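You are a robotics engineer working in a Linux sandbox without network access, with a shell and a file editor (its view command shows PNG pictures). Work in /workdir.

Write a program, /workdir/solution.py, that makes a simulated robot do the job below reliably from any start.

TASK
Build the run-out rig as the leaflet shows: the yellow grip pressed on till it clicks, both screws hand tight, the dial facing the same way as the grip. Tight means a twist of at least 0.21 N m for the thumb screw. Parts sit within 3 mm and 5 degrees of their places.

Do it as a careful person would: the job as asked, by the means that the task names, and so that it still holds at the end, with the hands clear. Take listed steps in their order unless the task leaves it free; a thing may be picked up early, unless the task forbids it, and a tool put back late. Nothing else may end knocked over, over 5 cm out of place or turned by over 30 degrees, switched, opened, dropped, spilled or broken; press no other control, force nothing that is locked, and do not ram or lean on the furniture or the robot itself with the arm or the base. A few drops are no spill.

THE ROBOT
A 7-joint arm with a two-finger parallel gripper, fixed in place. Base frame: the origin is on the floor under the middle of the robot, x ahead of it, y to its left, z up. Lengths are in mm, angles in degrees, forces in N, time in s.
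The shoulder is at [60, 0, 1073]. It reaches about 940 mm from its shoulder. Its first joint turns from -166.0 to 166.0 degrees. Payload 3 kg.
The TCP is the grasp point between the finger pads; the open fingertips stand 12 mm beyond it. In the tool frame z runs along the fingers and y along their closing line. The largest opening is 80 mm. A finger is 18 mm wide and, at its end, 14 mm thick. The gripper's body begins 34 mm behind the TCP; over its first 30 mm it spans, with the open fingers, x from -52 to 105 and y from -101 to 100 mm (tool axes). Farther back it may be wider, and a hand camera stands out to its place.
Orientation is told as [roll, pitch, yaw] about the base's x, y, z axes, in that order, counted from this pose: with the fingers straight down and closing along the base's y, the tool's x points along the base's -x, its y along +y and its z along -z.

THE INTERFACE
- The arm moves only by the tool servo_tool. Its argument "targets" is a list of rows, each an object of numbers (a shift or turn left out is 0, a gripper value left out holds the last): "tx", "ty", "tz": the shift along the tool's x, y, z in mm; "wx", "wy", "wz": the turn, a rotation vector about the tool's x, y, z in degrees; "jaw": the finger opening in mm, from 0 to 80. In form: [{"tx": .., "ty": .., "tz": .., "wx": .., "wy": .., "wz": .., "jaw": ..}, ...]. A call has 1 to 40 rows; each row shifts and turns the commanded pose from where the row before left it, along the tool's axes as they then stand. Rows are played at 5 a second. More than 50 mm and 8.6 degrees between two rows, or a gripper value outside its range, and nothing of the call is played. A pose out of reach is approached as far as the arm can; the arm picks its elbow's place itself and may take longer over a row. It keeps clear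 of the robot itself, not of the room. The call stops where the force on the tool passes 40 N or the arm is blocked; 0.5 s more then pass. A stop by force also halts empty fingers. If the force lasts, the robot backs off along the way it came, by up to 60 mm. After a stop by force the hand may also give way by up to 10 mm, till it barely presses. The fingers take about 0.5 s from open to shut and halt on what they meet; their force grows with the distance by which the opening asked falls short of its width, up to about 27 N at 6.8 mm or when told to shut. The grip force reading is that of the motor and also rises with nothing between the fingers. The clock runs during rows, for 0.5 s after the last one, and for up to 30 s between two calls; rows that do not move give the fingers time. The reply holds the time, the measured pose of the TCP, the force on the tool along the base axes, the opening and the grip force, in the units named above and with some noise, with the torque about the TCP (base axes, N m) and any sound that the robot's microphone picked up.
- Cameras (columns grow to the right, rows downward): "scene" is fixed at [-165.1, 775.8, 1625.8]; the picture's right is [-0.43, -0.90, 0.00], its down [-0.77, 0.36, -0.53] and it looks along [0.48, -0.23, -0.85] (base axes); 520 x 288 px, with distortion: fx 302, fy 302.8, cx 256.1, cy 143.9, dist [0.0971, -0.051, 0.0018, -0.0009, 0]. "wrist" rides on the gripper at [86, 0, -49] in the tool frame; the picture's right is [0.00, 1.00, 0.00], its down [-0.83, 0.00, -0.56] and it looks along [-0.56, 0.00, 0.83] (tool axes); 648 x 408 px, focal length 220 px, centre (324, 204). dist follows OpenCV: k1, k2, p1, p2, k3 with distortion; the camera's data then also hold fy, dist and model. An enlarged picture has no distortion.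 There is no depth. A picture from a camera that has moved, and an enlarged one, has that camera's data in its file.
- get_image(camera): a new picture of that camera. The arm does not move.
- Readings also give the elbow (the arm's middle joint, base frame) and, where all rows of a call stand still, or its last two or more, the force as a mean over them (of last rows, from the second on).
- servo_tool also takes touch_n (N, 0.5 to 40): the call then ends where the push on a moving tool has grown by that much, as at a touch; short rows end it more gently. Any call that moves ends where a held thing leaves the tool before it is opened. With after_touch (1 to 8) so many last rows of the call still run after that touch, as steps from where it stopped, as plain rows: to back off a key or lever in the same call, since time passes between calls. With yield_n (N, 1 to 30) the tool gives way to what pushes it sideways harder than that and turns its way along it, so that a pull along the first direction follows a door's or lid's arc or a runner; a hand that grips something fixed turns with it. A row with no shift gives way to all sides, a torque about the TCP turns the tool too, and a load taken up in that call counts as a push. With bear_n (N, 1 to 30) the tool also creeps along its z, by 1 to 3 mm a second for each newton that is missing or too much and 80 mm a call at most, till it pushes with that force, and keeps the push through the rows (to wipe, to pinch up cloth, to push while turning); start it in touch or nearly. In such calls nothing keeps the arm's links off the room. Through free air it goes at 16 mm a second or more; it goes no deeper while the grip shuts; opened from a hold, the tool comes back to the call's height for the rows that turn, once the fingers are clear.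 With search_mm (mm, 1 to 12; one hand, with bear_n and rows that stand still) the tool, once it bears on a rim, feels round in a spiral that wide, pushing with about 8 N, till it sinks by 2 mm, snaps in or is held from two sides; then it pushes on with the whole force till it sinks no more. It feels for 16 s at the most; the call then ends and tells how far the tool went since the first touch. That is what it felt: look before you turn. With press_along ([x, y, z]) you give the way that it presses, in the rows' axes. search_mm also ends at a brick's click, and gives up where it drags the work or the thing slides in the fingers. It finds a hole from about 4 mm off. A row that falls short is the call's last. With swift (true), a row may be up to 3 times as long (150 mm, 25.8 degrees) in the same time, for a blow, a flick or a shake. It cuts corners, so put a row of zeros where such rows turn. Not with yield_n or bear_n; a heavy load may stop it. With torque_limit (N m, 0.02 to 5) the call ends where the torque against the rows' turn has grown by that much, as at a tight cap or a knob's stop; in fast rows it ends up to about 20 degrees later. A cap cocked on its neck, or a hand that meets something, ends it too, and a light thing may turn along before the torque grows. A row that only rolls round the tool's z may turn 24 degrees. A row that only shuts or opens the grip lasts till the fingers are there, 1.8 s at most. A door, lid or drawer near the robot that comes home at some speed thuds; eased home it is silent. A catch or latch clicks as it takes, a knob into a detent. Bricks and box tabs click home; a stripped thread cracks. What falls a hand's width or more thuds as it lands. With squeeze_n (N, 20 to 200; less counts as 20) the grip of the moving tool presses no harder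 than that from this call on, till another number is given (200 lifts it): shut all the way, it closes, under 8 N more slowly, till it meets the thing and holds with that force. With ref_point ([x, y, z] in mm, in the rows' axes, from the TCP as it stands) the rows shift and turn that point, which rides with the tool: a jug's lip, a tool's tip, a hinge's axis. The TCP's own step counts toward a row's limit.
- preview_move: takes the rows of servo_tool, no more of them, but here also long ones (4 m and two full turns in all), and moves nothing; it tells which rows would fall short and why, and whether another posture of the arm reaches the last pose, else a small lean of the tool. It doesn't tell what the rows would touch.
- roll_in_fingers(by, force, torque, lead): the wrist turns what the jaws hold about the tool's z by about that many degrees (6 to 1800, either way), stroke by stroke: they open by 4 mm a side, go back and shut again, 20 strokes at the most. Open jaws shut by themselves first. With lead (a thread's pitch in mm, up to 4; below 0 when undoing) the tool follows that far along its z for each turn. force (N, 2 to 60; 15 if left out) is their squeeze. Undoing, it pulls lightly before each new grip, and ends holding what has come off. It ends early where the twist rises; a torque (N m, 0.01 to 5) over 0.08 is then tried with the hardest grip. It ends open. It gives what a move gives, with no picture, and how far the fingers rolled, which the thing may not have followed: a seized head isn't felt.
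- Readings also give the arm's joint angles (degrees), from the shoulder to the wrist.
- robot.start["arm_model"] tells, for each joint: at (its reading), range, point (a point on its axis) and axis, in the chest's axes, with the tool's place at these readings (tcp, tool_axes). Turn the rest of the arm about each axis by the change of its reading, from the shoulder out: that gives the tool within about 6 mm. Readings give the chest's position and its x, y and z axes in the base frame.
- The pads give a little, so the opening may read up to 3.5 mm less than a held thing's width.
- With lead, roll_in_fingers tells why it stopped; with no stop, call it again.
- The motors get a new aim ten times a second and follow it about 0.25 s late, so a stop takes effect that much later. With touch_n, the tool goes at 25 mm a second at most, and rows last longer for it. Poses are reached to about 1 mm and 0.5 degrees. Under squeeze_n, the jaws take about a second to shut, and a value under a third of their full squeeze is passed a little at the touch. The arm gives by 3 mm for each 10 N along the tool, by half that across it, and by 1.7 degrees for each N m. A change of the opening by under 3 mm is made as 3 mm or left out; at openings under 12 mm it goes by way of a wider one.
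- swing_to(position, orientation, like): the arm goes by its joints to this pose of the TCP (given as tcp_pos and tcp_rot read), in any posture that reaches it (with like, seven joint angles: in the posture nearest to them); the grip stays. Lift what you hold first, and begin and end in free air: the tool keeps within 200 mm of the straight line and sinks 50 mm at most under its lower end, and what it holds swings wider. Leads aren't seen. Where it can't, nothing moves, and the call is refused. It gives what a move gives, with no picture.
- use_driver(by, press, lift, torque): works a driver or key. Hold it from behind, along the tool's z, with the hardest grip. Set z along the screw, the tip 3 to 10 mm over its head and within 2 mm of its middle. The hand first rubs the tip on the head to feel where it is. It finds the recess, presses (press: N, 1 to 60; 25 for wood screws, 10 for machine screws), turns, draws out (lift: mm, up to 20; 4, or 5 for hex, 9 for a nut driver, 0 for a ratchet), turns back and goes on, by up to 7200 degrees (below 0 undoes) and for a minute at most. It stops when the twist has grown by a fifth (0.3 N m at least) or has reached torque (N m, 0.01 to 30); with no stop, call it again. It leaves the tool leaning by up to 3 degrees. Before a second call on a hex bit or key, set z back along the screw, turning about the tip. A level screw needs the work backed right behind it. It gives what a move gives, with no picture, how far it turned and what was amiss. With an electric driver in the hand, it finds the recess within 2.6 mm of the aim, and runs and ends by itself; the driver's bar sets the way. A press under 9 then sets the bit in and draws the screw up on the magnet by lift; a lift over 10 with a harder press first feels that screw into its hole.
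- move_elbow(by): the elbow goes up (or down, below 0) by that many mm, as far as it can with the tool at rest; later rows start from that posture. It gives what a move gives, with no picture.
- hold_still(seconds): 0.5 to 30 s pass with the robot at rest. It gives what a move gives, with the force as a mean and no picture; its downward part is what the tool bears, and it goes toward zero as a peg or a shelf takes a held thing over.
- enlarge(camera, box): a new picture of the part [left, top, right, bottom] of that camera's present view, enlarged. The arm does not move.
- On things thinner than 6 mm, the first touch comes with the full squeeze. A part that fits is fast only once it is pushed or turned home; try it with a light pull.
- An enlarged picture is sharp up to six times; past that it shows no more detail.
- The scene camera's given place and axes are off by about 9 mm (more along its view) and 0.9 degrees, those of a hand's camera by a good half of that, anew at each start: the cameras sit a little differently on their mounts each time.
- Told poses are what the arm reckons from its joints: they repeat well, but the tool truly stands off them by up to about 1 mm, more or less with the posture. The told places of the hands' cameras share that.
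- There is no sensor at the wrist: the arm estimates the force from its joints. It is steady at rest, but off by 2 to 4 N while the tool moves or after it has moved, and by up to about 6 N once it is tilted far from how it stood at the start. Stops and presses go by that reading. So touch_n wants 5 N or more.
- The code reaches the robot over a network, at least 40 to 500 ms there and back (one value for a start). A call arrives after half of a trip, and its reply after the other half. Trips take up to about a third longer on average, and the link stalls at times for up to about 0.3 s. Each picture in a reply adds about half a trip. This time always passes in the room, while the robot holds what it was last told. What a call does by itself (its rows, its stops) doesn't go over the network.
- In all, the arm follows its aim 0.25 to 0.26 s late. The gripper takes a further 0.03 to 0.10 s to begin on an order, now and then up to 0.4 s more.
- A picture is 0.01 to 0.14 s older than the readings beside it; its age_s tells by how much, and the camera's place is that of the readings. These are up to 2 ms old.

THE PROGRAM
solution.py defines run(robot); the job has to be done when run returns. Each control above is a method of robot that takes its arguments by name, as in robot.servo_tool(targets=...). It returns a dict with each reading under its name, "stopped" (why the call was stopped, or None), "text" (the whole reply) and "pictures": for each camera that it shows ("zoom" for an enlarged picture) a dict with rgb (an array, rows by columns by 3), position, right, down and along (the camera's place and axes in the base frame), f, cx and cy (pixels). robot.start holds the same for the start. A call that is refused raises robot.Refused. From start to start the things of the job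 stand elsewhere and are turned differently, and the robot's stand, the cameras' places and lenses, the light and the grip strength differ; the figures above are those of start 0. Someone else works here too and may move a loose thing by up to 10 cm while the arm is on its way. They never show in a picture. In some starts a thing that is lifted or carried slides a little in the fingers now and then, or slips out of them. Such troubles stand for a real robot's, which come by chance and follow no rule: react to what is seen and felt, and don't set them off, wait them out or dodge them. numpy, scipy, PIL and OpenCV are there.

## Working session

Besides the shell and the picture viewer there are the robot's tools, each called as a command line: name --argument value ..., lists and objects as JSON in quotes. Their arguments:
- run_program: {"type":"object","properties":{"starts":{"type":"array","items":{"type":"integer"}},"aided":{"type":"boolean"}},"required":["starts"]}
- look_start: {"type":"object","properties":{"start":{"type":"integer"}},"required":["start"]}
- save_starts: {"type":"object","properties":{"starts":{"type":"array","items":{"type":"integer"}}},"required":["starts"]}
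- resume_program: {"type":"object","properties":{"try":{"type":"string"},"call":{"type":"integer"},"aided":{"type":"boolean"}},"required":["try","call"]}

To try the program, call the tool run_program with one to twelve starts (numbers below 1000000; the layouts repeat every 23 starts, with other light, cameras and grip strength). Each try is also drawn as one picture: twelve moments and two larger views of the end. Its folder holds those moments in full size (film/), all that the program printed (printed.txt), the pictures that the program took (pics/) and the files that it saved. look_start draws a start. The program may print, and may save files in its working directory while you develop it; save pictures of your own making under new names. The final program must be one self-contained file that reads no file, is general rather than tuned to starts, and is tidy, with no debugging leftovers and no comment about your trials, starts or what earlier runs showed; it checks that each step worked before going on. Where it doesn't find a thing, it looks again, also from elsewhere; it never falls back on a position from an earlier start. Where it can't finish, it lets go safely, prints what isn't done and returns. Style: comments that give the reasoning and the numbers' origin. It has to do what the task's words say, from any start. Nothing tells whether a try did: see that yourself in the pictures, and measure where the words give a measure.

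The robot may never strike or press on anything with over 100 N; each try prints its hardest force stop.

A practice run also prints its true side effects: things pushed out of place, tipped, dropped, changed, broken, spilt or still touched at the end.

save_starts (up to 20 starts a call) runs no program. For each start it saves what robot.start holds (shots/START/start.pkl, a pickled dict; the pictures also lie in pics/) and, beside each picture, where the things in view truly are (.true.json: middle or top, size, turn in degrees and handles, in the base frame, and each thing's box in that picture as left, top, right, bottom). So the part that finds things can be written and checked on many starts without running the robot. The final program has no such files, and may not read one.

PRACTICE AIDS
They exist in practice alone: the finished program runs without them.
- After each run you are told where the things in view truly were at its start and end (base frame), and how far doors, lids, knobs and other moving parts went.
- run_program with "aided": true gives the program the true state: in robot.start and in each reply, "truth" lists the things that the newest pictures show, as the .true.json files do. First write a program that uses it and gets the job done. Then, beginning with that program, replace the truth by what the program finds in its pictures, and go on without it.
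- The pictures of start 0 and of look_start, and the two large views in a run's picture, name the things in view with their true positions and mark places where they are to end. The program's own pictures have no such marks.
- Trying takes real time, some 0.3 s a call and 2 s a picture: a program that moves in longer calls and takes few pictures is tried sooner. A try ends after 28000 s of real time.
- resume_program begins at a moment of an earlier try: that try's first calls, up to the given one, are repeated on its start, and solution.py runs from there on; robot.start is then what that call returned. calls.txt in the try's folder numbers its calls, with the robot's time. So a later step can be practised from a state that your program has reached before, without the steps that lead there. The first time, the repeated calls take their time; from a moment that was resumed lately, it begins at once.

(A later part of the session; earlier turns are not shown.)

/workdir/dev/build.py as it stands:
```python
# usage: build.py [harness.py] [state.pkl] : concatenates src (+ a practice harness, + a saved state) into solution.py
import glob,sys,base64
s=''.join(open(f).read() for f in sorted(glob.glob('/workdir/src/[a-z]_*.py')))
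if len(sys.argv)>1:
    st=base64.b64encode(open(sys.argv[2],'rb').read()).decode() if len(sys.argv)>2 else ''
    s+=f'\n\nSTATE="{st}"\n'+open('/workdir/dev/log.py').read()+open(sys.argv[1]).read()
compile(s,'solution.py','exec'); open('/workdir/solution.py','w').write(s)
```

View /workdir/runs/037_start22/film.png

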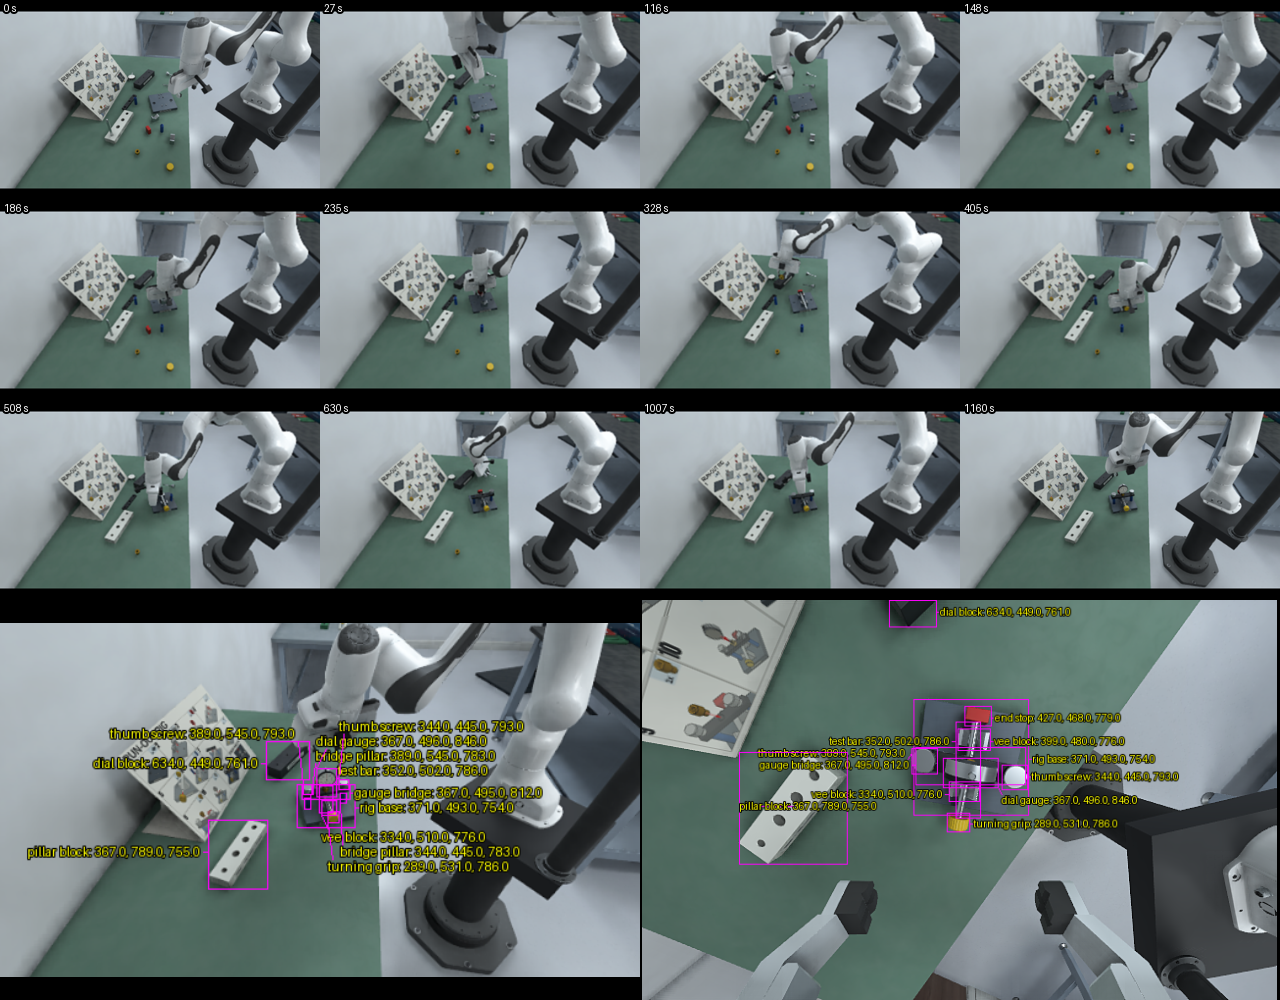

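```bash
cd /workdir; sed -n 50,157p src/b_shape.py; sed -n 1,21p src/c_parts.py; sed -n 143,190p src/c_parts.py; sed -n 1,84p src/f_reach.py
```

```text
        self.solids.append((normals, offsets, carry(at, corners)))
        return self

    def wire(self, outline, z0, z1, at=np.eye(4), gap=1.5):
        """The edges of a prism."""
        for a, b in zip(outline, outline[1:] + outline[:1]):
            self.line((*a, z0), (*b, z0), at, gap).line((*a, z1), (*b, z1), at, gap)
            self.line((*a, z0), (*a, z1), at, gap)
        return self

    def block(self, xs, ys, zs, at=np.eye(4)):
        """A box that hides and collides but has no edges to fit."""
        (x0, x1), (y0, y1) = sorted(xs), sorted(ys)
        return self.solid([(x1, y1), (x0, y1), (x0, y0), (x1, y0)], *zs, at)

    def box(self, x, y, z0, z1, rounding, gap=1.5):
        """A box about the z axis, with rounded edges."""
        core = np.array([x, y, z1 - z0]) / 2 - rounding
        for k in range(3):
            for signs in itertools.product((1, -1), repeat=2):
                out, along = np.insert(signs, k, 0), np.eye(3)[k]
                self.line((out - along) * core, (out + along) * core, shift(z=(z0 + z1) / 2), gap,
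                          rounding * unit(out))
        return self.block((-x / 2, x / 2), (-y / 2, y / 2), (z0, z1))

    def rod(self, radius, z0, z1, at=np.eye(4), rims=(0, 0), gap=1.5):
        """A cylinder; rims gives each end's chamfer, or None where no edge shows."""
        a = np.linspace(0, 2 * np.pi, 16, endpoint=False)
        lo, hi = (0 if c is None else c for c in rims)
        self.solid(radius * np.c_[np.cos(a), np.sin(a)], z0, z1, at)
        self.rods.append((carry(at, Z * (z0 + lo)), carry(at, Z * (z1 - hi)), radius))
        for chamfer, z, inward in ((rims[0], z0, 1), (rims[1], z1, -1)):
            if chamfer is not None:
                self.ring(radius, z + inward * chamfer, at, gap)
            if chamfer:
                self.ring(radius - chamfer, z, at, gap)
        return self

    @cached_property
    def corners(self):
        return np.vstack([s[2] for s in self.solids])

    @cached_property
    def middle(self):
        return (self.corners.min(0) + self.corners.max(0)) / 2

    @cached_property
    def radius(self):
        return np.linalg.norm(self.corners - self.middle, axis=1).max()

    @cached_property
    def core(self):
        """The middle of the bulkiest solid."""
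        return max((s[2] for s in self.solids), key=lambda c: np.ptp(c, axis=0).prod()).mean(0)

    def skin(self, gap):
        """Points on the solids' surfaces, about gap mm apart."""
        out = []
        for _, _, corners in self.solids:
            low, high = np.split(corners, 2)
            counts = np.ceil(np.linalg.norm(np.roll(low, -1, 0) - low, axis=1) / gap).astype(int)
            rim = np.vstack([np.linspace(a, b, n, endpoint=False) for a, b, n in zip(low, np.roll(low, -1, 0), counts)])
            rise, middle = high[0] - low[0], low.mean(0)
            out += [rim + s * rise for s in np.linspace(0, 1, int(np.ceil(np.linalg.norm(rise) / gap)) + 1)]
            for s in np.arange(0, 1, gap / np.linalg.norm(rim - middle, axis=1).min()):
                out += [middle + s * (rim - middle) + end for end in (0, rise)]
        points = np.vstack(out)
        return points[np.unique(np.round(points / (0.5 * gap)), axis=0, return_index=True)[1]]

    def hides(self, points, eye, grow):
        """Which points are out of sight from eye (both in this shape's frame)."""
        hidden = np.zeros(len(points), bool)
        ray = unit(points - eye)
        if not (np.linalg.norm(np.cross(ray, self.middle - eye), axis=1) < self.radius + 1).any():
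            return hidden
        for normals, offsets, _ in self.solids:
            depth = offsets + grow - points @ normals.T
            rate = (eye - points) @ normals.T
            rate[np.abs(rate) < 1e-9] = 1e-9
            t = depth / rate
            enter = np.where(rate < 0, t, 0).max(1)
            leave = np.where(rate > 0, t, 1).min(1)
            hidden |= enter < leave
        return hidden

    def edges_from(self, eye):
        """Points and tangents of the edges and outlines seen from eye (in this shape's frame)."""
        # A rounded edge shows at its crest, unless it forms the outline: then at its side.
        rounding = np.linalg.norm(self.bulges, axis=1, keepdims=True)
        side = unit(np.cross(self.tangents, eye - self.points))
        lean = (side * unit(self.bulges)).sum(1, keepdims=True)
        shown = np.where(np.abs(lean) > 0.7, rounding * side * np.sign(lean), self.bulges)
        plain = np.abs((self.faces * unit(eye - self.points)).sum(1)) >= 0.2 * self.faces.any(1)
        points, tangents = [(self.points + shown)[plain]], [self.tangents[plain]]
        for a, b, radius in self.rods:
            axis = unit(b - a)
            out = (eye - a) - axis * ((eye - a) @ axis)
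            k = radius / max(np.linalg.norm(out), 1e-6)
            if k < 0.9:
                n = max(2, int(np.linalg.norm(b - a) / 1.5))
                along = a + (np.arange(n)[:, None] + 1) / (n + 1) * (b - a)
                for sign in (1, -1):
                    touch = k * unit(out) + sign * np.sqrt(1 - k * k) * np.cross(axis, unit(out))
                    points.append(along + radius * touch)
                    tangents.append(np.tile(axis, (n, 1)))
        points, tangents = np.vstack(points), np.vstack(tangents)
        seen = ~self.hides(points, eye, -0.25 - 0.3 * rounding.max(initial=0))
        return points[seen], tangents[seen]


# ---------------------------------------------------------------- the kit

# Sizes were measured in calibrated close-ups of the parts.
TABLE = 740.0
PLATE = 20.0                    # top of the base plate above the table
POST_X, POST_Y = 55.0, -5.0     # the pillars' counterbores; the rig's front is the base's -y
VEE_Y, STOP_Y = (31.0, -41.0), 61.0
BAR_HOLE = -75.0                # along the white block
BAR_IN_BLOCK = shift(BAR_HOLE, 0, 4)
FACING_FRONT = frame(X, Z, -Y)  # lays a part's z axis along -y
SPARE = 1.0                     # penalty of a hold that serves to move a part but not to fit it


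def on_table(T):
    """The pose that has the place and heading of T, but stands flat on the table."""
    return shift(*T[:2, 3], TABLE) @ turn(Z, heading(T[:3, 0]))


class Kind(Shape):
def make_pillar():
    kind = Kind("pillar", "blue", 0).rod(9, 0, 52, rims=(1, 0.5)).rod(6, 52, 59, rims=(0, 1)).ring(3.8, 59)
    kind.held(Y, 18, 0, (0, 0, 40)).held(Y, 18, SPARE, (0, 0, 8), (0, 0, 24)).held(Z, 59, SPARE, (0, 0, 29.5))
    return kind.lies(UP, turn(Y, 90), OVER)


def make_bridge():
    kind = Kind("bridge", "black", 180).box(140, 26, 0, 12, 0.8, gap=2)
    for (x, radius), z in itertools.product([(-POST_X, 7.1), (0, 8.1), (POST_X, 7.1)], (0, 12)):
        kind.ring(radius, z, shift(x))
    kind.held(Y, 26, 0, (0, 0, 8)).held(Y, 26, 0.8, (22, 0, 8), (-22, 0, 8)).held(Z, 12, 0.5, (20, 0, 6))
    return kind.lies(UP, turn(X, 90))


def make_screw():
    kind = Kind("thumb screw", "steel", 0).rod(2.9, 0, 69, rims=(1.2, 0)).ring(2.9, 15).rod(9.45, 69, 77)
    kind.rod(13.9, 77, 90, rims=(0, 1.5))
    kind.held(Y, 28, 0, (0, 0, 83.5)).held(Y, 6, SPARE, (0, 0, 55)).held(Z, 21, SPARE, (9, 0, 79.5), (-9, 0, 79.5))
    return kind.lies(turn(Y, 81.8), OVER)


def make_bush():
    kind = Kind("bush", "brass", 0).rod(7, 0, 11, rims=(0.8, 0)).rod(11, 11, 23, rims=(0.8, 0.8))
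    kind.ring(5.7, 23).ring(4.1, 22.4).ring(4.1, 0)
    kind.held(Y, 22, 0, (0, 0, 18)).held(Y, 14, SPARE, (0, 0, 3)).held(Z, 23, SPARE + 1, (0, 0, 11.5))
    return kind.lies(UP, OVER, turn(Y, 90))


def make_dial():
    body = shift(z=71) @ FACING_FRONT
    kind = Kind("dial", "white", 360).rod(2, 0, 14, rims=(0.8, None)).rod(4, 14, 37, rims=(0.8, 0))
    kind.rod(7.5, 37, 46, rims=(0, None)).rod(4, 96, 106, rims=(None, 0.5))
    kind.rod(28, 4.5, 9.5, body, rims=(0, None)).ring(25.3, 10, body).rod(26.7, -10, 4.5, body, rims=(0, None))
    kind.held(X, 56, 0, (0, -4, 71)).held(X, 56, 0.6, (0, 1, 71)).held(Y, 20, 0.5, (0, 0, 80))
    for slant in (-50, -25, 25, 50):
        kind.held(carry(turn(Y, slant), X), 56, SPARE, (0, -4, 71))
    return kind.lies(turn(X, -90), turn(X, 90))


UP, OVER = np.eye(4), turn(X, 180)
BASE, LEAFLET = make_base(), make_leaflet()
WHITE_BLOCK = make_holder("white block", "white", 30, [(BAR_HOLE, 7), (-20, 10), (30, 10), (78, 8)])
BLACK_BLOCK = make_holder("black block", "black", 42, [(-75, 4), (-10, 4), (65, 5)])
HOLDERS = WHITE_BLOCK, BLACK_BLOCK
FIXTURES = LEAFLET, BASE, *HOLDERS
VEE, STOP, BAR, GRIP, PILLAR = make_vee(), make_stop(), make_bar(), make_grip(), make_pillar()
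BRIDGE, SCREW, BUSH, DIAL = make_bridge(), make_screw(), make_bush(), make_dial()


# ---------------------------------------------------------------- the arm's reach and room

TOOL_DOWN = frame(-X, Y, -Z)
CAMERA = shift(86, 0, -48.5) @ turn((-26.83, -26.81, 87.07), 1.0)     # in the tool frame, as drawn
FRAME = np.array([648.0, 408.0])                                      # its picture's size

# The hand in the tool frame, as far as it was seen in pictures of it.
HAND = Shape("hand").block((-22, 22), (-102, 102), (-60, -34)).block((-31, 31), (-102, 102), (-110, -58))
HAND.block((-53, -28), (-18, 18), (-83, -46)).rod(45, -170, -110).block((-30, 30), (-89, 89), (-152, -110))
HAND.solid([(96, -49), (73, -62), (28, -88), (28, -102), (88, -86), (111, -70)], -14, 14, FACING_FRONT)
PALM = Shape("palm").block((-30, 30), (-102, 102), (-60, -32))
FINGER = Shape("finger").block((-9, 9), (0, 14.5), (-35, 10.5)).block((-11, 11), (12, 26), (-35, -20))
HAND_SKIN, FINGER_SKIN = HAND.skin(12), FINGER.skin(4)


def finger_poses(tool, width):
    return [tool @ turn(Z, a) @ shift(y=width / 2) for a in (0, 180)]


def finger_room(relief, poses, widths, within):
    rooms = []
    for side in (1, -1):
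        finger = poses.copy()
        finger[:, :3, 3] += side * np.reshape(widths, (-1, 1)) / 2 * poses[:, :3, 1]
        rooms.append(relief.room(finger, FINGER_SKIN * (1, side, 1), within))
    return np.minimum(*rooms)


def dot(a, b):
    return (a * b).sum(-1, keepdims=True)


class Linkage:
    """The arm's geometry, taken from the robot's own model of it."""

    def __init__(self, start):
        model = start["arm_model"]
        point, axis = np.array(model["point"]), np.array(model["axis"])
        self.shoulder = point[1] + start["chest position"]
        self.limits = np.array(model["range"], float)
        self.upper = (point[3] - point[1]) @ axis[2]
        self.fore = (point[5] - point[3]) @ axis[4]
        self.crank = np.linalg.norm(point[3] - point[1] - self.upper * axis[2])     # the elbow's offset
        self.tool = (model["tcp"] - point[5]) @ axis[6]
        self.side = np.linalg.norm(model["tcp"] - point[5] - self.tool * axis[6])   # the wrist's offset

    def forward(self, q):
        """Tool poses for rows of joint angles, and the middles of balls that cover the arm."""
        frames = [np.eye(3)]
        for k, axis in enumerate("zyzyzyz"):
            frames.append(frames[-1] @ Rotation.from_euler(axis, q[:, k:k + 1], degrees=True).as_matrix())
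        upper, fore, hand = frames[3], frames[4], frames[6]
        elbow = self.shoulder + upper @ (self.crank, 0, self.upper)
        wrist = elbow + fore @ (-self.crank, 0, self.fore)
        poses = np.tile(np.eye(4), (len(q), 1, 1))
        poses[:, :3, :3], poses[:, :3, 3] = frames[7], wrist + hand @ (-self.side, 0, self.tool)
        balls = [wrist + hand @ p for p in [(0, 0, 0), (0, 65, 0), (0, -65, 0), (-self.side, 0, 0)]]
        balls += [wrist + s * (elbow - wrist) + side * hand[..., 1] for s in (0.3, 0.6, 1) for side in (-40, 40)]
        return poses, np.stack(balls, 1)

    def inverse(self, poses):
        """The easiest elbow-up posture for each tool pose, and its strain (inf: out of reach).

        With the last joint's angle given, the others follow in closed form; it is tried in steps.
        """
        q7 = np.arange(self.limits[6, 0] + 16, self.limits[6, 1] - 15, 5.0)[:, None]
        x, y, z, tcp = np.moveaxis(poses[:, None, :3], -1, 0)
        c, s = np.cos(np.radians(q7)), np.sin(np.radians(q7))
        axis6 = x * s + y * c
        span = tcp - self.tool * z + self.side * (x * c - y * s) - self.shoulder
        far, way = np.linalg.norm(span, axis=-1, keepdims=True), unit(span)
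        a, b = np.hypot(self.upper, self.crank), np.hypot(self.fore, self.crank)
        bend = np.arccos(np.clip((far ** 2 - a * a - b * b) / (2 * a * b), -1, 1))
        q4 = bend + np.arctan2(self.crank, self.upper) + np.arctan2(self.crank, self.fore)
        dip = np.arcsin(a * np.sin(bend) / far) + np.arctan2(self.crank, self.fore)
        across = axis6 - dot(axis6, way) * way
        sway = -dot(axis6, way) / np.tan(dip) / (np.linalg.norm(across, axis=-1, keepdims=True) + 1e-9)
        lower = unit(np.cross(way, across))
        sag = sway * unit(across) - np.sign(lower[..., 2:]) * np.sqrt(np.clip(1 - sway ** 2, 0, 1)) * lower
        axis5, axis4 = way * np.cos(dip) + sag * np.sin(dip), np.cross(way, sag)
        axis3 = axis5 * np.cos(q4) - np.cross(axis4, axis5) * np.sin(q4)
        lean = np.where(dot(axis3, np.cross(axis4, Z)) < 0, -1, 1)
```

```bash
cd /workdir; ls runs | sed 's/.*start//' | sort -n | uniq | tr '\n' ' '; echo; ls shots | tr '\n' ' '; python3 dev/build.py; cp solution.py /tmp/final_v1.py; grep -c "" solution.py; grep -n "open(\|pickle\|truth\|print(" solution.py; md5sum solution.py
```

```text
0 1 2 3 4 5 6 7 8 9 10 11 12 13 14 15 16 17 18 19 20 21 22 26 31 32 33 35 37 38 39 46 56 60 61 62 69 70 71 72 73 74 75 76 77 78 80 81 82 83 86 87 88 89 90 117 121 125 129 132 200 201 202 203 204 205 207 208 209 210 211 212 
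0 1 10 11 12 13 14 15 16 17 2 23 24 25 26 27 3 32 4 5 6 7 8 9 2326
2314:                print(f"Setback in {name}: {setback}.")
2325:        print(f"Setback in clearing the hand: {setback}.")
2326:    print("Not done: " + ", ".join(left) + "." if left else "The rig is built.")
265d8c03b5c2d558f67c33f09d2b4704  solution.py
```

run_program --starts '[79,48,106,58,42,92,29,30,49,84,55,45]'

```text
start 79: the program ran to its end; ended at 1344 s after 523 calls; force stops 0; side effects: none; picture: runs/038_start79/film.png
truly, at the start (base frame, mm): rig base middle [527.0, 533.0, 754.0], turned -142.0 degrees; vee block middle [348.0, 552.0, 756.0], turned -12.0 degrees; vee block middle [185.0, 730.0, 756.0], turned 141.0 degrees; end stop middle [140.0, 700.0, 759.0], turned 83.0 degrees; test bar middle [316.0, 721.0, 818.0], turned -46.0 degrees; bridge pillar middle [435.0, 740.0, 769.0], turned -146.0 degrees; bridge pillar middle [257.0, 825.0, 769.0], turned -110.0 degrees; gauge bridge middle [360.0, 385.0, 746.0], turned 132.0 degrees; brass bush middle [443.0, 397.0, 751.0], turned 111.0 degrees; dial gauge middle [726.0, 399.0, 750.0], turned -117.0 degrees; turning grip middle [317.0, 625.0, 749.0], turned -48.0 degrees; thumb screw middle [552.0, 299.0, 749.0], turned -113.0 degrees; thumb screw middle [639.0, 152.0, 749.0], turned -159.0 degrees; dial block middle [709.0, 334.0, 761.0], turned -45.0 degrees
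truly, at the end (base frame, mm): rig base middle [527.0, 532.0, 754.0], turned -142.0 degrees; vee block middle [546.0, 508.0, 776.0], turned 38.0 degrees; vee block middle [502.0, 565.0, 776.0], turned 38.0 degrees; end stop middle [565.0, 484.0, 779.0], turned -142.0 degrees; test bar middle [514.0, 549.0, 786.0], turned 38.0 degrees; bridge pillar middle [480.0, 502.0, 783.0], turned 20.0 degrees; gauge bridge middle [524.0, 536.0, 812.0], turned -142.0 degrees; dial gauge middle [525.0, 536.0, 846.0], turned -143.0 degrees; turning grip middle [471.0, 603.0, 786.0], turned 38.0 degrees; thumb screw middle [480.0, 502.0, 793.0], turned 79.0 degrees; thumb screw middle [567.0, 570.0, 793.0], turned 67.0 degrees; leaflet middle [657.0, 727.0, 873.0], turned -45.0 degrees; pillar block middle [345.0, 707.0, 755.0], turned -71.0 degrees; dial block middle [709.0, 334.0, 761.0], turned -45.0 degrees
Setback in fitting the rear vee block: the vee block is no longer where it was.
The rig is built.

start 48: the simulator could not run this start; take another

start 106: the program did not end by itself; ended at 179 s after 67 calls; force stops 0; side effects: rig vee0 is still touched; picture: runs/038_start106/film.png
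truly, at the start (base frame, mm): rig base middle [573.0, 415.0, 754.0], turned 44.0 degrees; vee block middle [186.0, 446.0, 756.0], turned -148.0 degrees; vee block middle [445.0, 486.0, 756.0], turned 113.0 degrees; end stop middle [105.0, 520.0, 759.0], turned 105.0 degrees; test bar middle [380.0, 656.0, 818.0], turned -42.0 degrees; bridge pillar middle [478.0, 267.0, 769.0], turned 40.0 degrees; bridge pillar middle [249.0, 649.0, 769.0], turned -33.0 degrees; gauge bridge middle [519.0, 239.0, 746.0], turned -163.0 degrees; brass bush middle [170.0, 614.0, 751.0], turned -165.0 degrees; dial gauge middle [772.0, 339.0, 750.0], turned 86.0 degrees; turning grip middle [82.0, 610.0, 749.0], turned 56.0 degrees; thumb screw middle [837.0, 181.0, 749.0], turned 70.0 degrees; thumb screw middle [669.0, 178.0, 749.0], turned -56.0 degrees; dial block middle [717.0, 283.0, 761.0], turned -43.0 degrees
truly, at the end (base frame, mm): rig base middle [573.0, 415.0, 754.0], turned 44.0 degrees; vee block middle [601.0, 386.0, 800.0], turned 44.0 degrees; vee block middle [552.0, 437.0, 776.0], turned 43.0 degrees; end stop middle [105.0, 520.0, 759.0], turned 105.0 degrees; test bar middle [380.0, 656.0, 818.0], turned -42.0 degrees; bridge pillar middle [478.0, 267.0, 769.0], turned 40.0 degrees; bridge pillar middle [249.0, 649.0, 769.0], turned -33.0 degrees; gauge bridge middle [519.0, 239.0, 746.0], turned -163.0 degrees; brass bush middle [170.0, 614.0, 751.0], turned -165.0 degrees; dial gauge middle [772.0, 339.0, 750.0], turned 86.0 degrees; turning grip middle [82.0, 610.0, 749.0], turned 56.0 degrees; dial block middle [717.0, 283.0, 761.0], turned -43.0 degrees; leaflet middle [781.0, 576.0, 873.0], turned -41.0 degrees; pillar block middle [435.0, 605.0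, 755.0], turned -42.0 degrees

start 58: the program ran to its end; ended at 1311 s after 504 calls; force stops 0; side effects: none; picture: runs/038_start58/film.png
truly, at the start (base frame, mm): rig base middle [350.0, 463.0, 754.0], turned -156.0 degrees; vee block middle [135.0, 851.0, 756.0], turned -158.0 degrees; vee block middle [25.0, 621.0, 756.0], turned -160.0 degrees; end stop middle [160.0, 587.0, 759.0], turned 139.0 degrees; test bar middle [210.0, 798.0, 818.0], turned -51.0 degrees; bridge pillar middle [142.0, 524.0, 769.0], turned 53.0 degrees; bridge pillar middle [388.0, 610.0, 769.0], turned -7.0 degrees; gauge bridge middle [683.0, 432.0, 746.0], turned -48.0 degrees; brass bush middle [211.0, 687.0, 751.0], turned 100.0 degrees; dial gauge middle [437.0, 234.0, 750.0], turned -82.0 degrees; turning grip middle [82.0, 553.0, 749.0], turned 70.0 degrees; thumb screw middle [498.0, 560.0, 749.0], turned 39.0 degrees; thumb screw middle [547.0, 515.0, 749.0], turned 170.0 degrees; dial block middle [638.0, 334.0, 761.0], turned -45.0 degrees
truly, at the end (base frame, mm): rig base middle [350.0, 463.0, 754.0], turned -156.0 degrees; vee block middle [333.0, 500.0, 776.0], turned -156.0 degrees; vee block middle [363.0, 435.0, 776.0], turned -156.0 degrees; end stop middle [375.0, 407.0, 779.0], turned -156.0 degrees; test bar middle [341.0, 483.0, 786.0], turned 112.0 degrees; bridge pillar middle [298.0, 445.0, 783.0], turned 18.0 degrees; bridge pillar middle [399.0, 490.0, 783.0], turned 5.0 degrees; gauge bridge middle [348.0, 467.0, 812.0], turned 24.0 degrees; brass bush middle [348.0, 467.0, 818.0], turned 146.0 degrees; dial gauge middle [348.0, 466.0, 846.0], turned -157.0 degrees; turning grip middle [313.0, 546.0, 786.0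], turned 24.0 degrees; thumb screw middle [398.0, 489.0, 793.0], turned 121.0 degrees; thumb screw middle [298.0, 445.0, 793.0], turned 124.0 degrees; pillar block middle [258.0, 739.0, 755.0], turned -51.0 degrees; leaflet middle [581.0, 761.0, 873.0], turned -40.0 degrees; dial block middle [638.0, 334.0, 761.0], turned -45.0 degrees
The rig is built.

start 42: the program ran to its end; ended at 1452 s after 504 calls; force stops 0; side effects: none; picture: runs/038_start42/film.png
truly, at the start (base frame, mm): rig base middle [812.0, 75.0, 754.0], turned 86.0 degrees; vee block middle [674.0, 209.0, 756.0], turned -177.0 degrees; vee block middle [580.0, 158.0, 756.0], turned -41.0 degrees; end stop middle [646.0, 259.0, 759.0], turned 83.0 degrees; test bar middle [788.0, 423.0, 818.0], turned -90.0 degrees; bridge pillar middle [602.0, 304.0, 769.0], turned 152.0 degrees; bridge pillar middle [873.0, 358.0, 769.0], turned -19.0 degrees; gauge bridge middle [576.0, -255.0, 746.0], turned -123.0 degrees; brass bush middle [789.0, -55.0, 751.0], turned -83.0 degrees; dial gauge middle [652.0, -65.0, 750.0], turned -43.0 degrees; turning grip middle [554.0, 54.0, 749.0], turned -134.0 degrees; thumb screw middle [705.0, -200.0, 749.0], turned 62.0 degrees; thumb screw middle [606.0, 44.0, 749.0], turned 103.0 degrees
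truly, at the end (base frame, mm): rig base middle [811.0, 75.0, 754.0], turned 86.0 degrees; vee block middle [780.0, 77.0, 776.0], turned 86.0 degrees; vee block middle [852.0, 72.0, 776.0], turned 86.0 degrees; end stop middle [750.0, 79.0, 779.0], turned -94.0 degrees; test bar middle [832.0, 73.0, 786.0], turned -94.0 degrees; bridge pillar middle [812.0, 20.0, 783.0], turned 29.0 degrees; bridge pillar middle [820.0, 129.0, 783.0], turned -109.0 degrees; gauge bridge middle [816.0, 74.0, 812.0], turned -94.0 degrees; brass bush middle [816.0, 74.0, 818.0], turned -132.0 degrees; dial gauge middle [816.0, 74.0, 846.0], turned 86.0 degrees; turning grip middle [901.0, 68.0, 786.0], turned 86.0 degrees; thumb screw middle [812.0, 19.0, 793.0], turned 37.0 degrees; thumb screw middle [820.0, 129.0, 793.0], turned -83.0 degrees; leaflet middle [1017.0, 143.0, 873.0], turned -91.0 degrees; pillar block middle [788.0, 348.0, 755.0], turned -90.0 degrees; dial block middle [787.0, -215.0, 761.0], turned -90.0 degrees
Setback in fitting the grip: the grip has shifted too far in the fingers.
The rig is built.

start 92: the program ran to its end; ended at 1458 s after 619 calls; force stops 0; side effects: none; picture: runs/038_start92/film.png
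truly, at the start (base frame, mm): rig base middle [479.0, 578.0, 754.0], turned 156.0 degrees; vee block middle [236.0, 809.0, 756.0], turned -143.0 degrees; vee block middle [299.0, 545.0, 756.0], turned -167.0 degrees; end stop middle [69.0, 725.0, 759.0], turned -34.0 degrees; test bar middle [286.0, 875.0, 818.0], turned -46.0 degrees; bridge pillar middle [135.0, 517.0, 769.0], turned -151.0 degrees; bridge pillar middle [285.0, 465.0, 769.0], turned 123.0 degrees; gauge bridge middle [552.0, 294.0, 746.0], turned 136.0 degrees; brass bush middle [307.0, 429.0, 751.0], turned -70.0 degrees; dial gauge middle [416.0, 367.0, 750.0], turned 80.0 degrees; turning grip middle [343.0, 688.0, 749.0], turned 160.0 degrees; thumb screw middle [677.0, 507.0, 749.0], turned 120.0 degrees; thumb screw middle [584.0, 387.0, 749.0], turned -63.0 degrees; dial block middle [638.0, 404.0, 761.0], turned -45.0 degrees
truly, at the end (base frame, mm): rig base middle [478.0, 578.0, 754.0], turned 156.0 degrees; vee block middle [495.0, 615.0, 776.0], turned 156.0 degrees; vee block middle [466.0, 549.0, 776.0], turned 156.0 degrees; end stop middle [453.0, 522.0, 779.0], turned 156.0 degrees; test bar middle [487.0, 597.0, 786.0], turned -24.0 degrees; bridge pillar middle [531.0, 559.0, 783.0], turned -98.0 degrees; bridge pillar middle [430.0, 605.0, 783.0], turned -67.0 degrees; gauge bridge middle [480.0, 582.0, 812.0], turned 156.0 degrees; brass bush middle [480.0, 582.0, 818.0], turned -98.0 degrees; dial gauge middle [481.0, 582.0, 846.0], turned 155.0 degrees; turning grip middle [516.0, 660.0, 786.0], turned 156.0 degrees; thumb screw middle [530.0, 559.0, 793.0], turned 147.0 degrees; thumb screw middle [430.0, 605.0, 793.0], turned 75.0 degrees; leaflet middle [584.0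, 826.0, 873.0], turned -50.0 degrees; pillar block middle [339.0, 821.0, 755.0], turned -45.0 degrees; dial block middle [638.0, 404.0, 761.0], turned -45.0 degrees
Setback in fitting the first pillar: the pillar has shifted in the fingers.
Setback in fitting the first pillar: the pillar has slipped out of the fingers.
Setback in fitting the dial: the dial has slipped out of the fingers.
The rig is built.

start 29: the simulator could not run this start; take another

start 30: the program ran to its end; ended at 1554 s after 565 calls; force stops 0; side effects: none; picture: runs/038_start30/film.png
truly, at the start (base frame, mm): rig base middle [389.0, 421.0, 754.0], turned -70.0 degrees; vee block middle [294.0, 521.0, 756.0], turned -26.0 degrees; vee block middle [69.0, 641.0, 756.0], turned -85.0 degrees; end stop middle [351.0, 607.0, 759.0], turned 38.0 degrees; test bar middle [206.0, 750.0, 818.0], turned -35.0 degrees; bridge pillar middle [384.0, 752.0, 769.0], turned 179.0 degrees; bridge pillar middle [69.0, 778.0, 769.0], turned 173.0 degrees; gauge bridge middle [518.0, 279.0, 746.0], turned -20.0 degrees; brass bush middle [502.0, 536.0, 751.0], turned 22.0 degrees; dial gauge middle [707.0, 471.0, 750.0], turned 48.0 degrees; turning grip middle [205.0, 843.0, 749.0], turned 149.0 degrees; thumb screw middle [623.0, 339.0, 749.0], turned -45.0 degrees; thumb screw middle [429.0, 640.0, 749.0], turned 29.0 degrees; pillar block middle [268.0, 708.0, 755.0], turned -35.0 degrees
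truly, at the end (base frame, mm): rig base middle [389.0, 421.0, 754.0], turned -70.0 degrees; vee block middle [418.0, 431.0, 776.0], turned -70.0 degrees; vee block middle [350.0, 406.0, 776.0], turned 110.0 degrees; end stop middle [446.0, 442.0, 779.0], turned 110.0 degrees; test bar middle [368.0, 413.0, 786.0], turned 110.0 degrees; bridge pillar middle [403.0, 367.0, 783.0], turned -26.0 degrees; gauge bridge middle [384.0, 419.0, 812.0], turned 110.0 degrees; brass bush middle [384.0, 419.0, 818.0], turned 111.0 degrees; dial gauge middle [385.0, 419.0, 846.0], turned -70.0 degrees; turning grip middle [303.0, 389.0, 786.0], turned -70.0 degrees; thumb screw middle [403.0, 368.0, 793.0], turned 169.0 degrees; thumb screw middle [365.0, 471.0, 793.0], turned 138.0 degrees; dial block middle [638.0, 404.0, 761.0], turned -45.0 degrees
Setback in fitting the rear vee block: the vee block does not come up.
Setback in fitting the rear vee block: the vee block has slipped out of the fingers.
Setback in fitting the bridge: the bridge is not in its seat.
The rig is built.

start 49: the program ran to its end; ended at 1231 s after 462 calls; force stops 0; side effects: none; picture: runs/038_start49/film.png
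truly, at the start (base frame, mm): rig base middle [474.0, 87.0, 754.0], turned 1.0 degrees; vee block middle [386.0, -58.0, 756.0], turned -37.0 degrees; vee block middle [323.0, 303.0, 756.0], turned 165.0 degrees; end stop middle [649.0, 323.0, 759.0], turned -169.0 degrees; test bar middle [566.0, 369.0, 818.0], turned -102.0 degrees; bridge pillar middle [404.0, 462.0, 769.0], turned -79.0 degrees; bridge pillar middle [464.0, 351.0, 769.0], turned 158.0 degrees; gauge bridge middle [390.0, -117.0, 746.0], turned -6.0 degrees; brass bush middle [419.0, 380.0, 751.0], turned -49.0 degrees; dial gauge middle [663.0, -232.0, 750.0], turned 69.0 degrees; turning grip middle [348.0, 96.0, 749.0], turned -168.0 degrees; thumb screw middle [606.0, 32.0, 749.0], turned 159.0 degrees; thumb screw middle [625.0, -279.0, 749.0], turned -127.0 degrees; pillar block middle [551.0, 295.0, 755.0], turned -102.0 degrees
truly, at the end (base frame, mm): rig base middle [473.0, 87.0, 754.0], turned 1.0 degrees; vee block middle [473.0, 118.0, 776.0], turned 1.0 degrees; vee block middle [474.0, 46.0, 776.0], turned -179.0 degrees; end stop middle [472.0, 148.0, 779.0], turned -179.0 degrees; test bar middle [474.0, 66.0, 786.0], turned -179.0 degrees; bridge pillar middle [419.0, 81.0, 783.0], turned -125.0 degrees; bridge pillar middle [529.0, 84.0, 783.0], turned -114.0 degrees; gauge bridge middle [474.0, 83.0, 812.0], turned 2.0 degrees; brass bush middle [473.0, 82.0, 818.0], turned -125.0 degrees; dial gauge middle [473.0, 82.0, 846.0], turned 1.0 degrees; turning grip middle [475.0, -3.0, 786.0], turned -179.0 degrees; thumb screw middle [529.0, 83.0, 793.0], turned 156.0 degrees; thumb screw middle [419.0, 81.0, 793.0], turned 89.0 degrees; dial block middle [537.0, -215.0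, 761.0], turned -90.0 degrees; leaflet middle [800.0, 97.0, 873.0], turned -95.0 degrees
The rig is built.

start 84: the program ran to its end; ended at 1342 s after 479 calls; force stops 0; side effects: none; picture: runs/038_start84/film.png
truly, at the start (base frame, mm): rig base middle [310.0, 347.0, 754.0], turned 131.0 degrees; vee block middle [176.0, 513.0, 756.0], turned 88.0 degrees; vee block middle [32.0, 473.0, 756.0], turned 79.0 degrees; end stop middle [195.0, 445.0, 759.0], turned -65.0 degrees; test bar middle [158.0, 632.0, 818.0], turned -42.0 degrees; bridge pillar middle [364.0, 441.0, 769.0], turned 36.0 degrees; bridge pillar middle [118.0, 360.0, 769.0], turned 94.0 degrees; gauge bridge middle [458.0, 311.0, 746.0], turned 54.0 degrees; brass bush middle [346.0, 600.0, 751.0], turned 158.0 degrees; dial gauge middle [667.0, 344.0, 750.0], turned -177.0 degrees; turning grip middle [406.0, 168.0, 749.0], turned -117.0 degrees; thumb screw middle [504.0, 410.0, 749.0], turned -140.0 degrees; thumb screw middle [688.0, 287.0, 749.0], turned -162.0 degrees; pillar block middle [214.0, 582.0, 755.0], turned -42.0 degrees
truly, at the end (base frame, mm): rig base middle [309.0, 347.0, 754.0], turned 131.0 degrees; vee block middle [286.0, 326.0, 776.0], turned -49.0 degrees; vee block middle [340.0, 374.0, 776.0], turned -49.0 degrees; end stop middle [263.0, 306.0, 779.0], turned -49.0 degrees; test bar middle [325.0, 361.0, 786.0], turned -49.0 degrees; bridge pillar middle [349.0, 309.0, 783.0], turned -20.0 degrees; gauge bridge middle [313.0, 350.0, 812.0], turned 132.0 degrees; brass bush middle [313.0, 350.0, 818.0], turned -62.0 degrees; dial gauge middle [312.0, 349.0, 846.0], turned 132.0 degrees; turning grip middle [377.0,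 406.0, 786.0], turned 131.0 degrees; thumb screw middle [349.0, 309.0, 793.0], turned 149.0 degrees; thumb screw middle [277.0, 391.0, 793.0], turned 174.0 degrees; leaflet middle [528.0, 630.0, 873.0], turned -47.0 degrees; pillar block middle [214.0, 582.0, 755.0], turned -41.0 degrees; dial block middle [602.0, 228.0, 761.0], turned -45.0 degrees
The rig is built.

start 55: the program ran to its end; ended at 1389 s after 486 calls; force stops 0; side effects: none; picture: runs/038_start55/film.png
truly, at the start (base frame, mm): rig base middle [444.0, 554.0, 754.0], turned 31.0 degrees; vee block middle [78.0, 685.0, 756.0], turned -25.0 degrees; vee block middle [140.0, 522.0, 756.0], turned 80.0 degrees; end stop middle [191.0, 560.0, 759.0], turned 155.0 degrees; test bar middle [192.0, 735.0, 818.0], turned -28.0 degrees; bridge pillar middle [265.0, 432.0, 769.0], turned -80.0 degrees; bridge pillar middle [322.0, 475.0, 749.0], turned -161.0 degrees; gauge bridge middle [357.0, 377.0, 746.0], turned 120.0 degrees; brass bush middle [411.0, 711.0, 751.0], turned 179.0 degrees; dial gauge middle [505.0, 301.0, 750.0], turned -126.0 degrees; turning grip middle [-48.0, 683.0, 749.0], turned -6.0 degrees; thumb screw middle [453.0, 198.0, 749.0], turned 85.0 degrees; thumb screw middle [695.0, 375.0, 749.0], turned -56.0 degrees; dial block middle [602.0, 369.0, 761.0], turned -45.0 degrees; pillar block middle [258.0, 700.0, 755.0], turned -28.0 degrees
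truly, at the end (base frame, mm): rig base middle [443.0, 554.0, 754.0], turned 31.0 degrees; vee block middle [464.0, 519.0, 776.0], turned -149.0 degrees; vee block middle [427.0, 581.0, 776.0], turned 31.0 degrees; end stop middle [412.0, 607.0, 779.0], turned 31.0 degrees; test bar middle [454.0, 537.0, 786.0], turned -149.0 degrees; bridge pillar middle [493.0, 579.0, 783.0], turned 114.0 degrees; bridge pillar middle [399.0, 522.0, 783.0], turned -28.0 degrees; gauge bridge middle [446.0, 550.0, 812.0], turned -149.0 degrees; brass bush middle [446.0, 550.0, 818.0], turned -165.0 degrees; dial gauge middle [446.0, 550.0, 846.0], turned 31.0 degrees; turning grip middle [489.0, 477.0, 786.0], turned 31.0 degrees; thumb screw middle [399.0, 522.0, 793.0], turned 125.0 degrees; thumb screw middle [493.0, 579.0, 793.0], turned 86.0 degrees; dial block middle [602.0, 369.0, 761.0], turned -45.0 degrees
The rig is built.

start 45: the program ran to its end; ended at 1236 s after 455 calls; force stops 0; side effects: none; picture: runs/038_start45/film.png
truly, at the start (base frame, mm): rig base middle [372.0, 493.0, 754.0], turned -114.0 degrees; vee block middle [130.0, 625.0, 756.0], turned -47.0 degrees; vee block middle [292.0, 610.0, 756.0], turned -100.0 degrees; end stop middle [247.0, 688.0, 759.0], turned -4.0 degrees; test bar middle [328.0, 853.0, 818.0], turned -58.0 degrees; bridge pillar middle [207.0, 630.0, 769.0], turned -33.0 degrees; bridge pillar middle [469.0, 628.0, 769.0], turned -159.0 degrees; gauge bridge middle [506.0, 652.0, 746.0], turned 119.0 degrees; brass bush middle [179.0, 799.0, 751.0], turned 3.0 degrees; dial gauge middle [735.0, 496.0, 750.0], turned 54.0 degrees; turning grip middle [35.0, 723.0, 749.0], turned -42.0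 degrees; thumb screw middle [480.0, 349.0, 749.0], turned -41.0 degrees; thumb screw middle [560.0, 246.0, 749.0], turned -92.0 degrees
truly, at the end (base frame, mm): rig base middle [371.0, 493.0, 754.0], turned -114.0 degrees; vee block middle [334.0, 510.0, 776.0], turned -114.0 degrees; vee block middle [399.0, 481.0, 776.0], turned -114.0 degrees; end stop middle [427.0, 468.0, 779.0], turned -114.0 degrees; test bar middle [352.0, 502.0, 786.0], turned 66.0 degrees; bridge pillar middle [389.0, 546.0, 783.0], turned 90.0 degrees; bridge pillar middle [344.0, 445.0, 783.0], turned -118.0 degrees; gauge bridge middle [367.0, 496.0, 812.0], turned -114.0 degrees; brass bush middle [366.0, 495.0, 818.0], turned 174.0 degrees; dial gauge middle [366.0, 495.0, 846.0], turned -115.0 degrees; turning grip middle [289.0, 531.0, 786.0], turned 66.0 degrees; thumb screw middle [344.0, 445.0, 793.0], turned 90.0 degrees; thumb screw middle [389.0, 546.0, 793.0], turned 138.0 degrees; pillar block middle [367.0, 790.0, 755.0], turned -58.0 degrees; dial block middle [634.0, 449.0, 761.0], turned -66.0 degrees
The rig is built.
```

```bash
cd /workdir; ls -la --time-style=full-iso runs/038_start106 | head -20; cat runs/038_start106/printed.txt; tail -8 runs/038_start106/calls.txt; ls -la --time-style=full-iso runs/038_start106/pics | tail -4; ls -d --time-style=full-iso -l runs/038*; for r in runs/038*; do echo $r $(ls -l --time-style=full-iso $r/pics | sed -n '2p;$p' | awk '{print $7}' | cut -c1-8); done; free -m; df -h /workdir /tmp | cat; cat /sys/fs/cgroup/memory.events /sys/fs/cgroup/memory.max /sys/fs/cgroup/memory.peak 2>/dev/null
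```

```text
total 1360
drwxr-xr-x   4 agent agent    4096 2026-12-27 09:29:31.157554119 +0000 .
drwxr-xr-x 131 agent agent    4096 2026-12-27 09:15:41.733528474 +0000 ..
-rw-r--r--   1 agent agent    1368 1970-01-01 00:00:00.000000000 +0000 calls.txt
drwxr-xr-x   2 agent agent    4096 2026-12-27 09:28:33.941552350 +0000 film
-rw-r--r--   1 agent agent 1237304 1970-01-01 00:00:00.000000000 +0000 film.png
drwxr-xr-x   2 agent agent    4096 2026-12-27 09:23:43.115493611 +0000 pics
-rw-r--r--   1 agent agent       0 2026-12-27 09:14:36.775077654 +0000 printed.txt
-rw-r--r--   1 agent agent  124743 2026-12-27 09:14:36.186320885 +0000 solution.py
60 164.7 s servo_tool
61 166.4 s servo_tool
62 168.3 s servo_tool
63 170.0 s servo_tool
64 176.2 s servo_tool
65 176.4 s enlarge
66 176.8 s enlarge
67 178.5 s servo_tool
-rw-r--r-- 1 agent agent    197 1970-01-01 00:00:00.000000000 +0000 083_zoom.json
-rw-r--r-- 1 agent agent 297788 1970-01-01 00:00:00.000000000 +0000 083_zoom.png
-rw-r--r-- 1 agent agent    196 1970-01-01 00:00:00.000000000 +0000 084_zoom.json
-rw-r--r-- 1 agent agent 279257 1970-01-01 00:00:00.000000000 +0000 084_zoom.png
drwxr-xr-x 4 agent agent 4096 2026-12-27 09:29:31.157554119 +0000 runs/038_start106
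drwxr-xr-x 4 agent agent 4096 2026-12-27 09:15:18.301527750 +0000 runs/038_start29
drwxr-xr-x 4 agent agent 4096 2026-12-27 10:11:07.829631313 +0000 runs/038_start30
drwxr-xr-x 4 agent agent 4096 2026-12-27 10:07:12.957624052 +0000 runs/038_start42
drwxr-xr-x 4 agent agent 4096 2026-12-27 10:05:05.581620113 +0000 runs/038_start45
drwxr-xr-x 4 agent agent 4096 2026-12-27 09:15:17.437527723 +0000 runs/038_start48
drwxr-xr-x 4 agent agent 4096 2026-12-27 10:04:37.177619235 +0000 runs/038_start49
drwxr-xr-x 4 agent agent 4096 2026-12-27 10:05:47.029621395 +0000 runs/038_start55
drwxr-xr-x 4 agent agent 4096 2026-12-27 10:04:33.501619121 +0000 runs/038_start58
drwxr-xr-x 4 agent agent 4096 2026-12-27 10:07:07.317623877 +0000 runs/038_start79
drwxr-xr-x 4 agent agent 4096 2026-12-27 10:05:36.509621069 +0000 runs/038_start84
drwxr-xr-x 4 agent agent 4096 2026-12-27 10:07:30.205624585 +0000 runs/038_start92
runs/038_start106 00:00:00 00:00:00
runs/038_start29 00:00:00 00:00:00
runs/038_start30 00:00:00 00:00:00
runs/038_start42 00:00:00 00:00:00
runs/038_start45 00:00:00 00:00:00
runs/038_start48 00:00:00 00:00:00
runs/038_start49 00:00:00 00:00:00
runs/038_start55 00:00:00 00:00:00
runs/038_start58 00:00:00 00:00:00
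runs/038_start79 00:00:00 00:00:00
runs/038_start84 00:00:00 00:00:00
runs/038_start92 00:00:00 00:00:00
               total        used        free      shared  buff/cache   available
Mem:            3984         373        3582          13         269        3611
Swap:              0           0           0
Filesystem      Size  Used Avail Use% Mounted on
/dev/vda        252G  5.9G   76G   8% /
/dev/vda        252G  5.9G   76G   8% /
```

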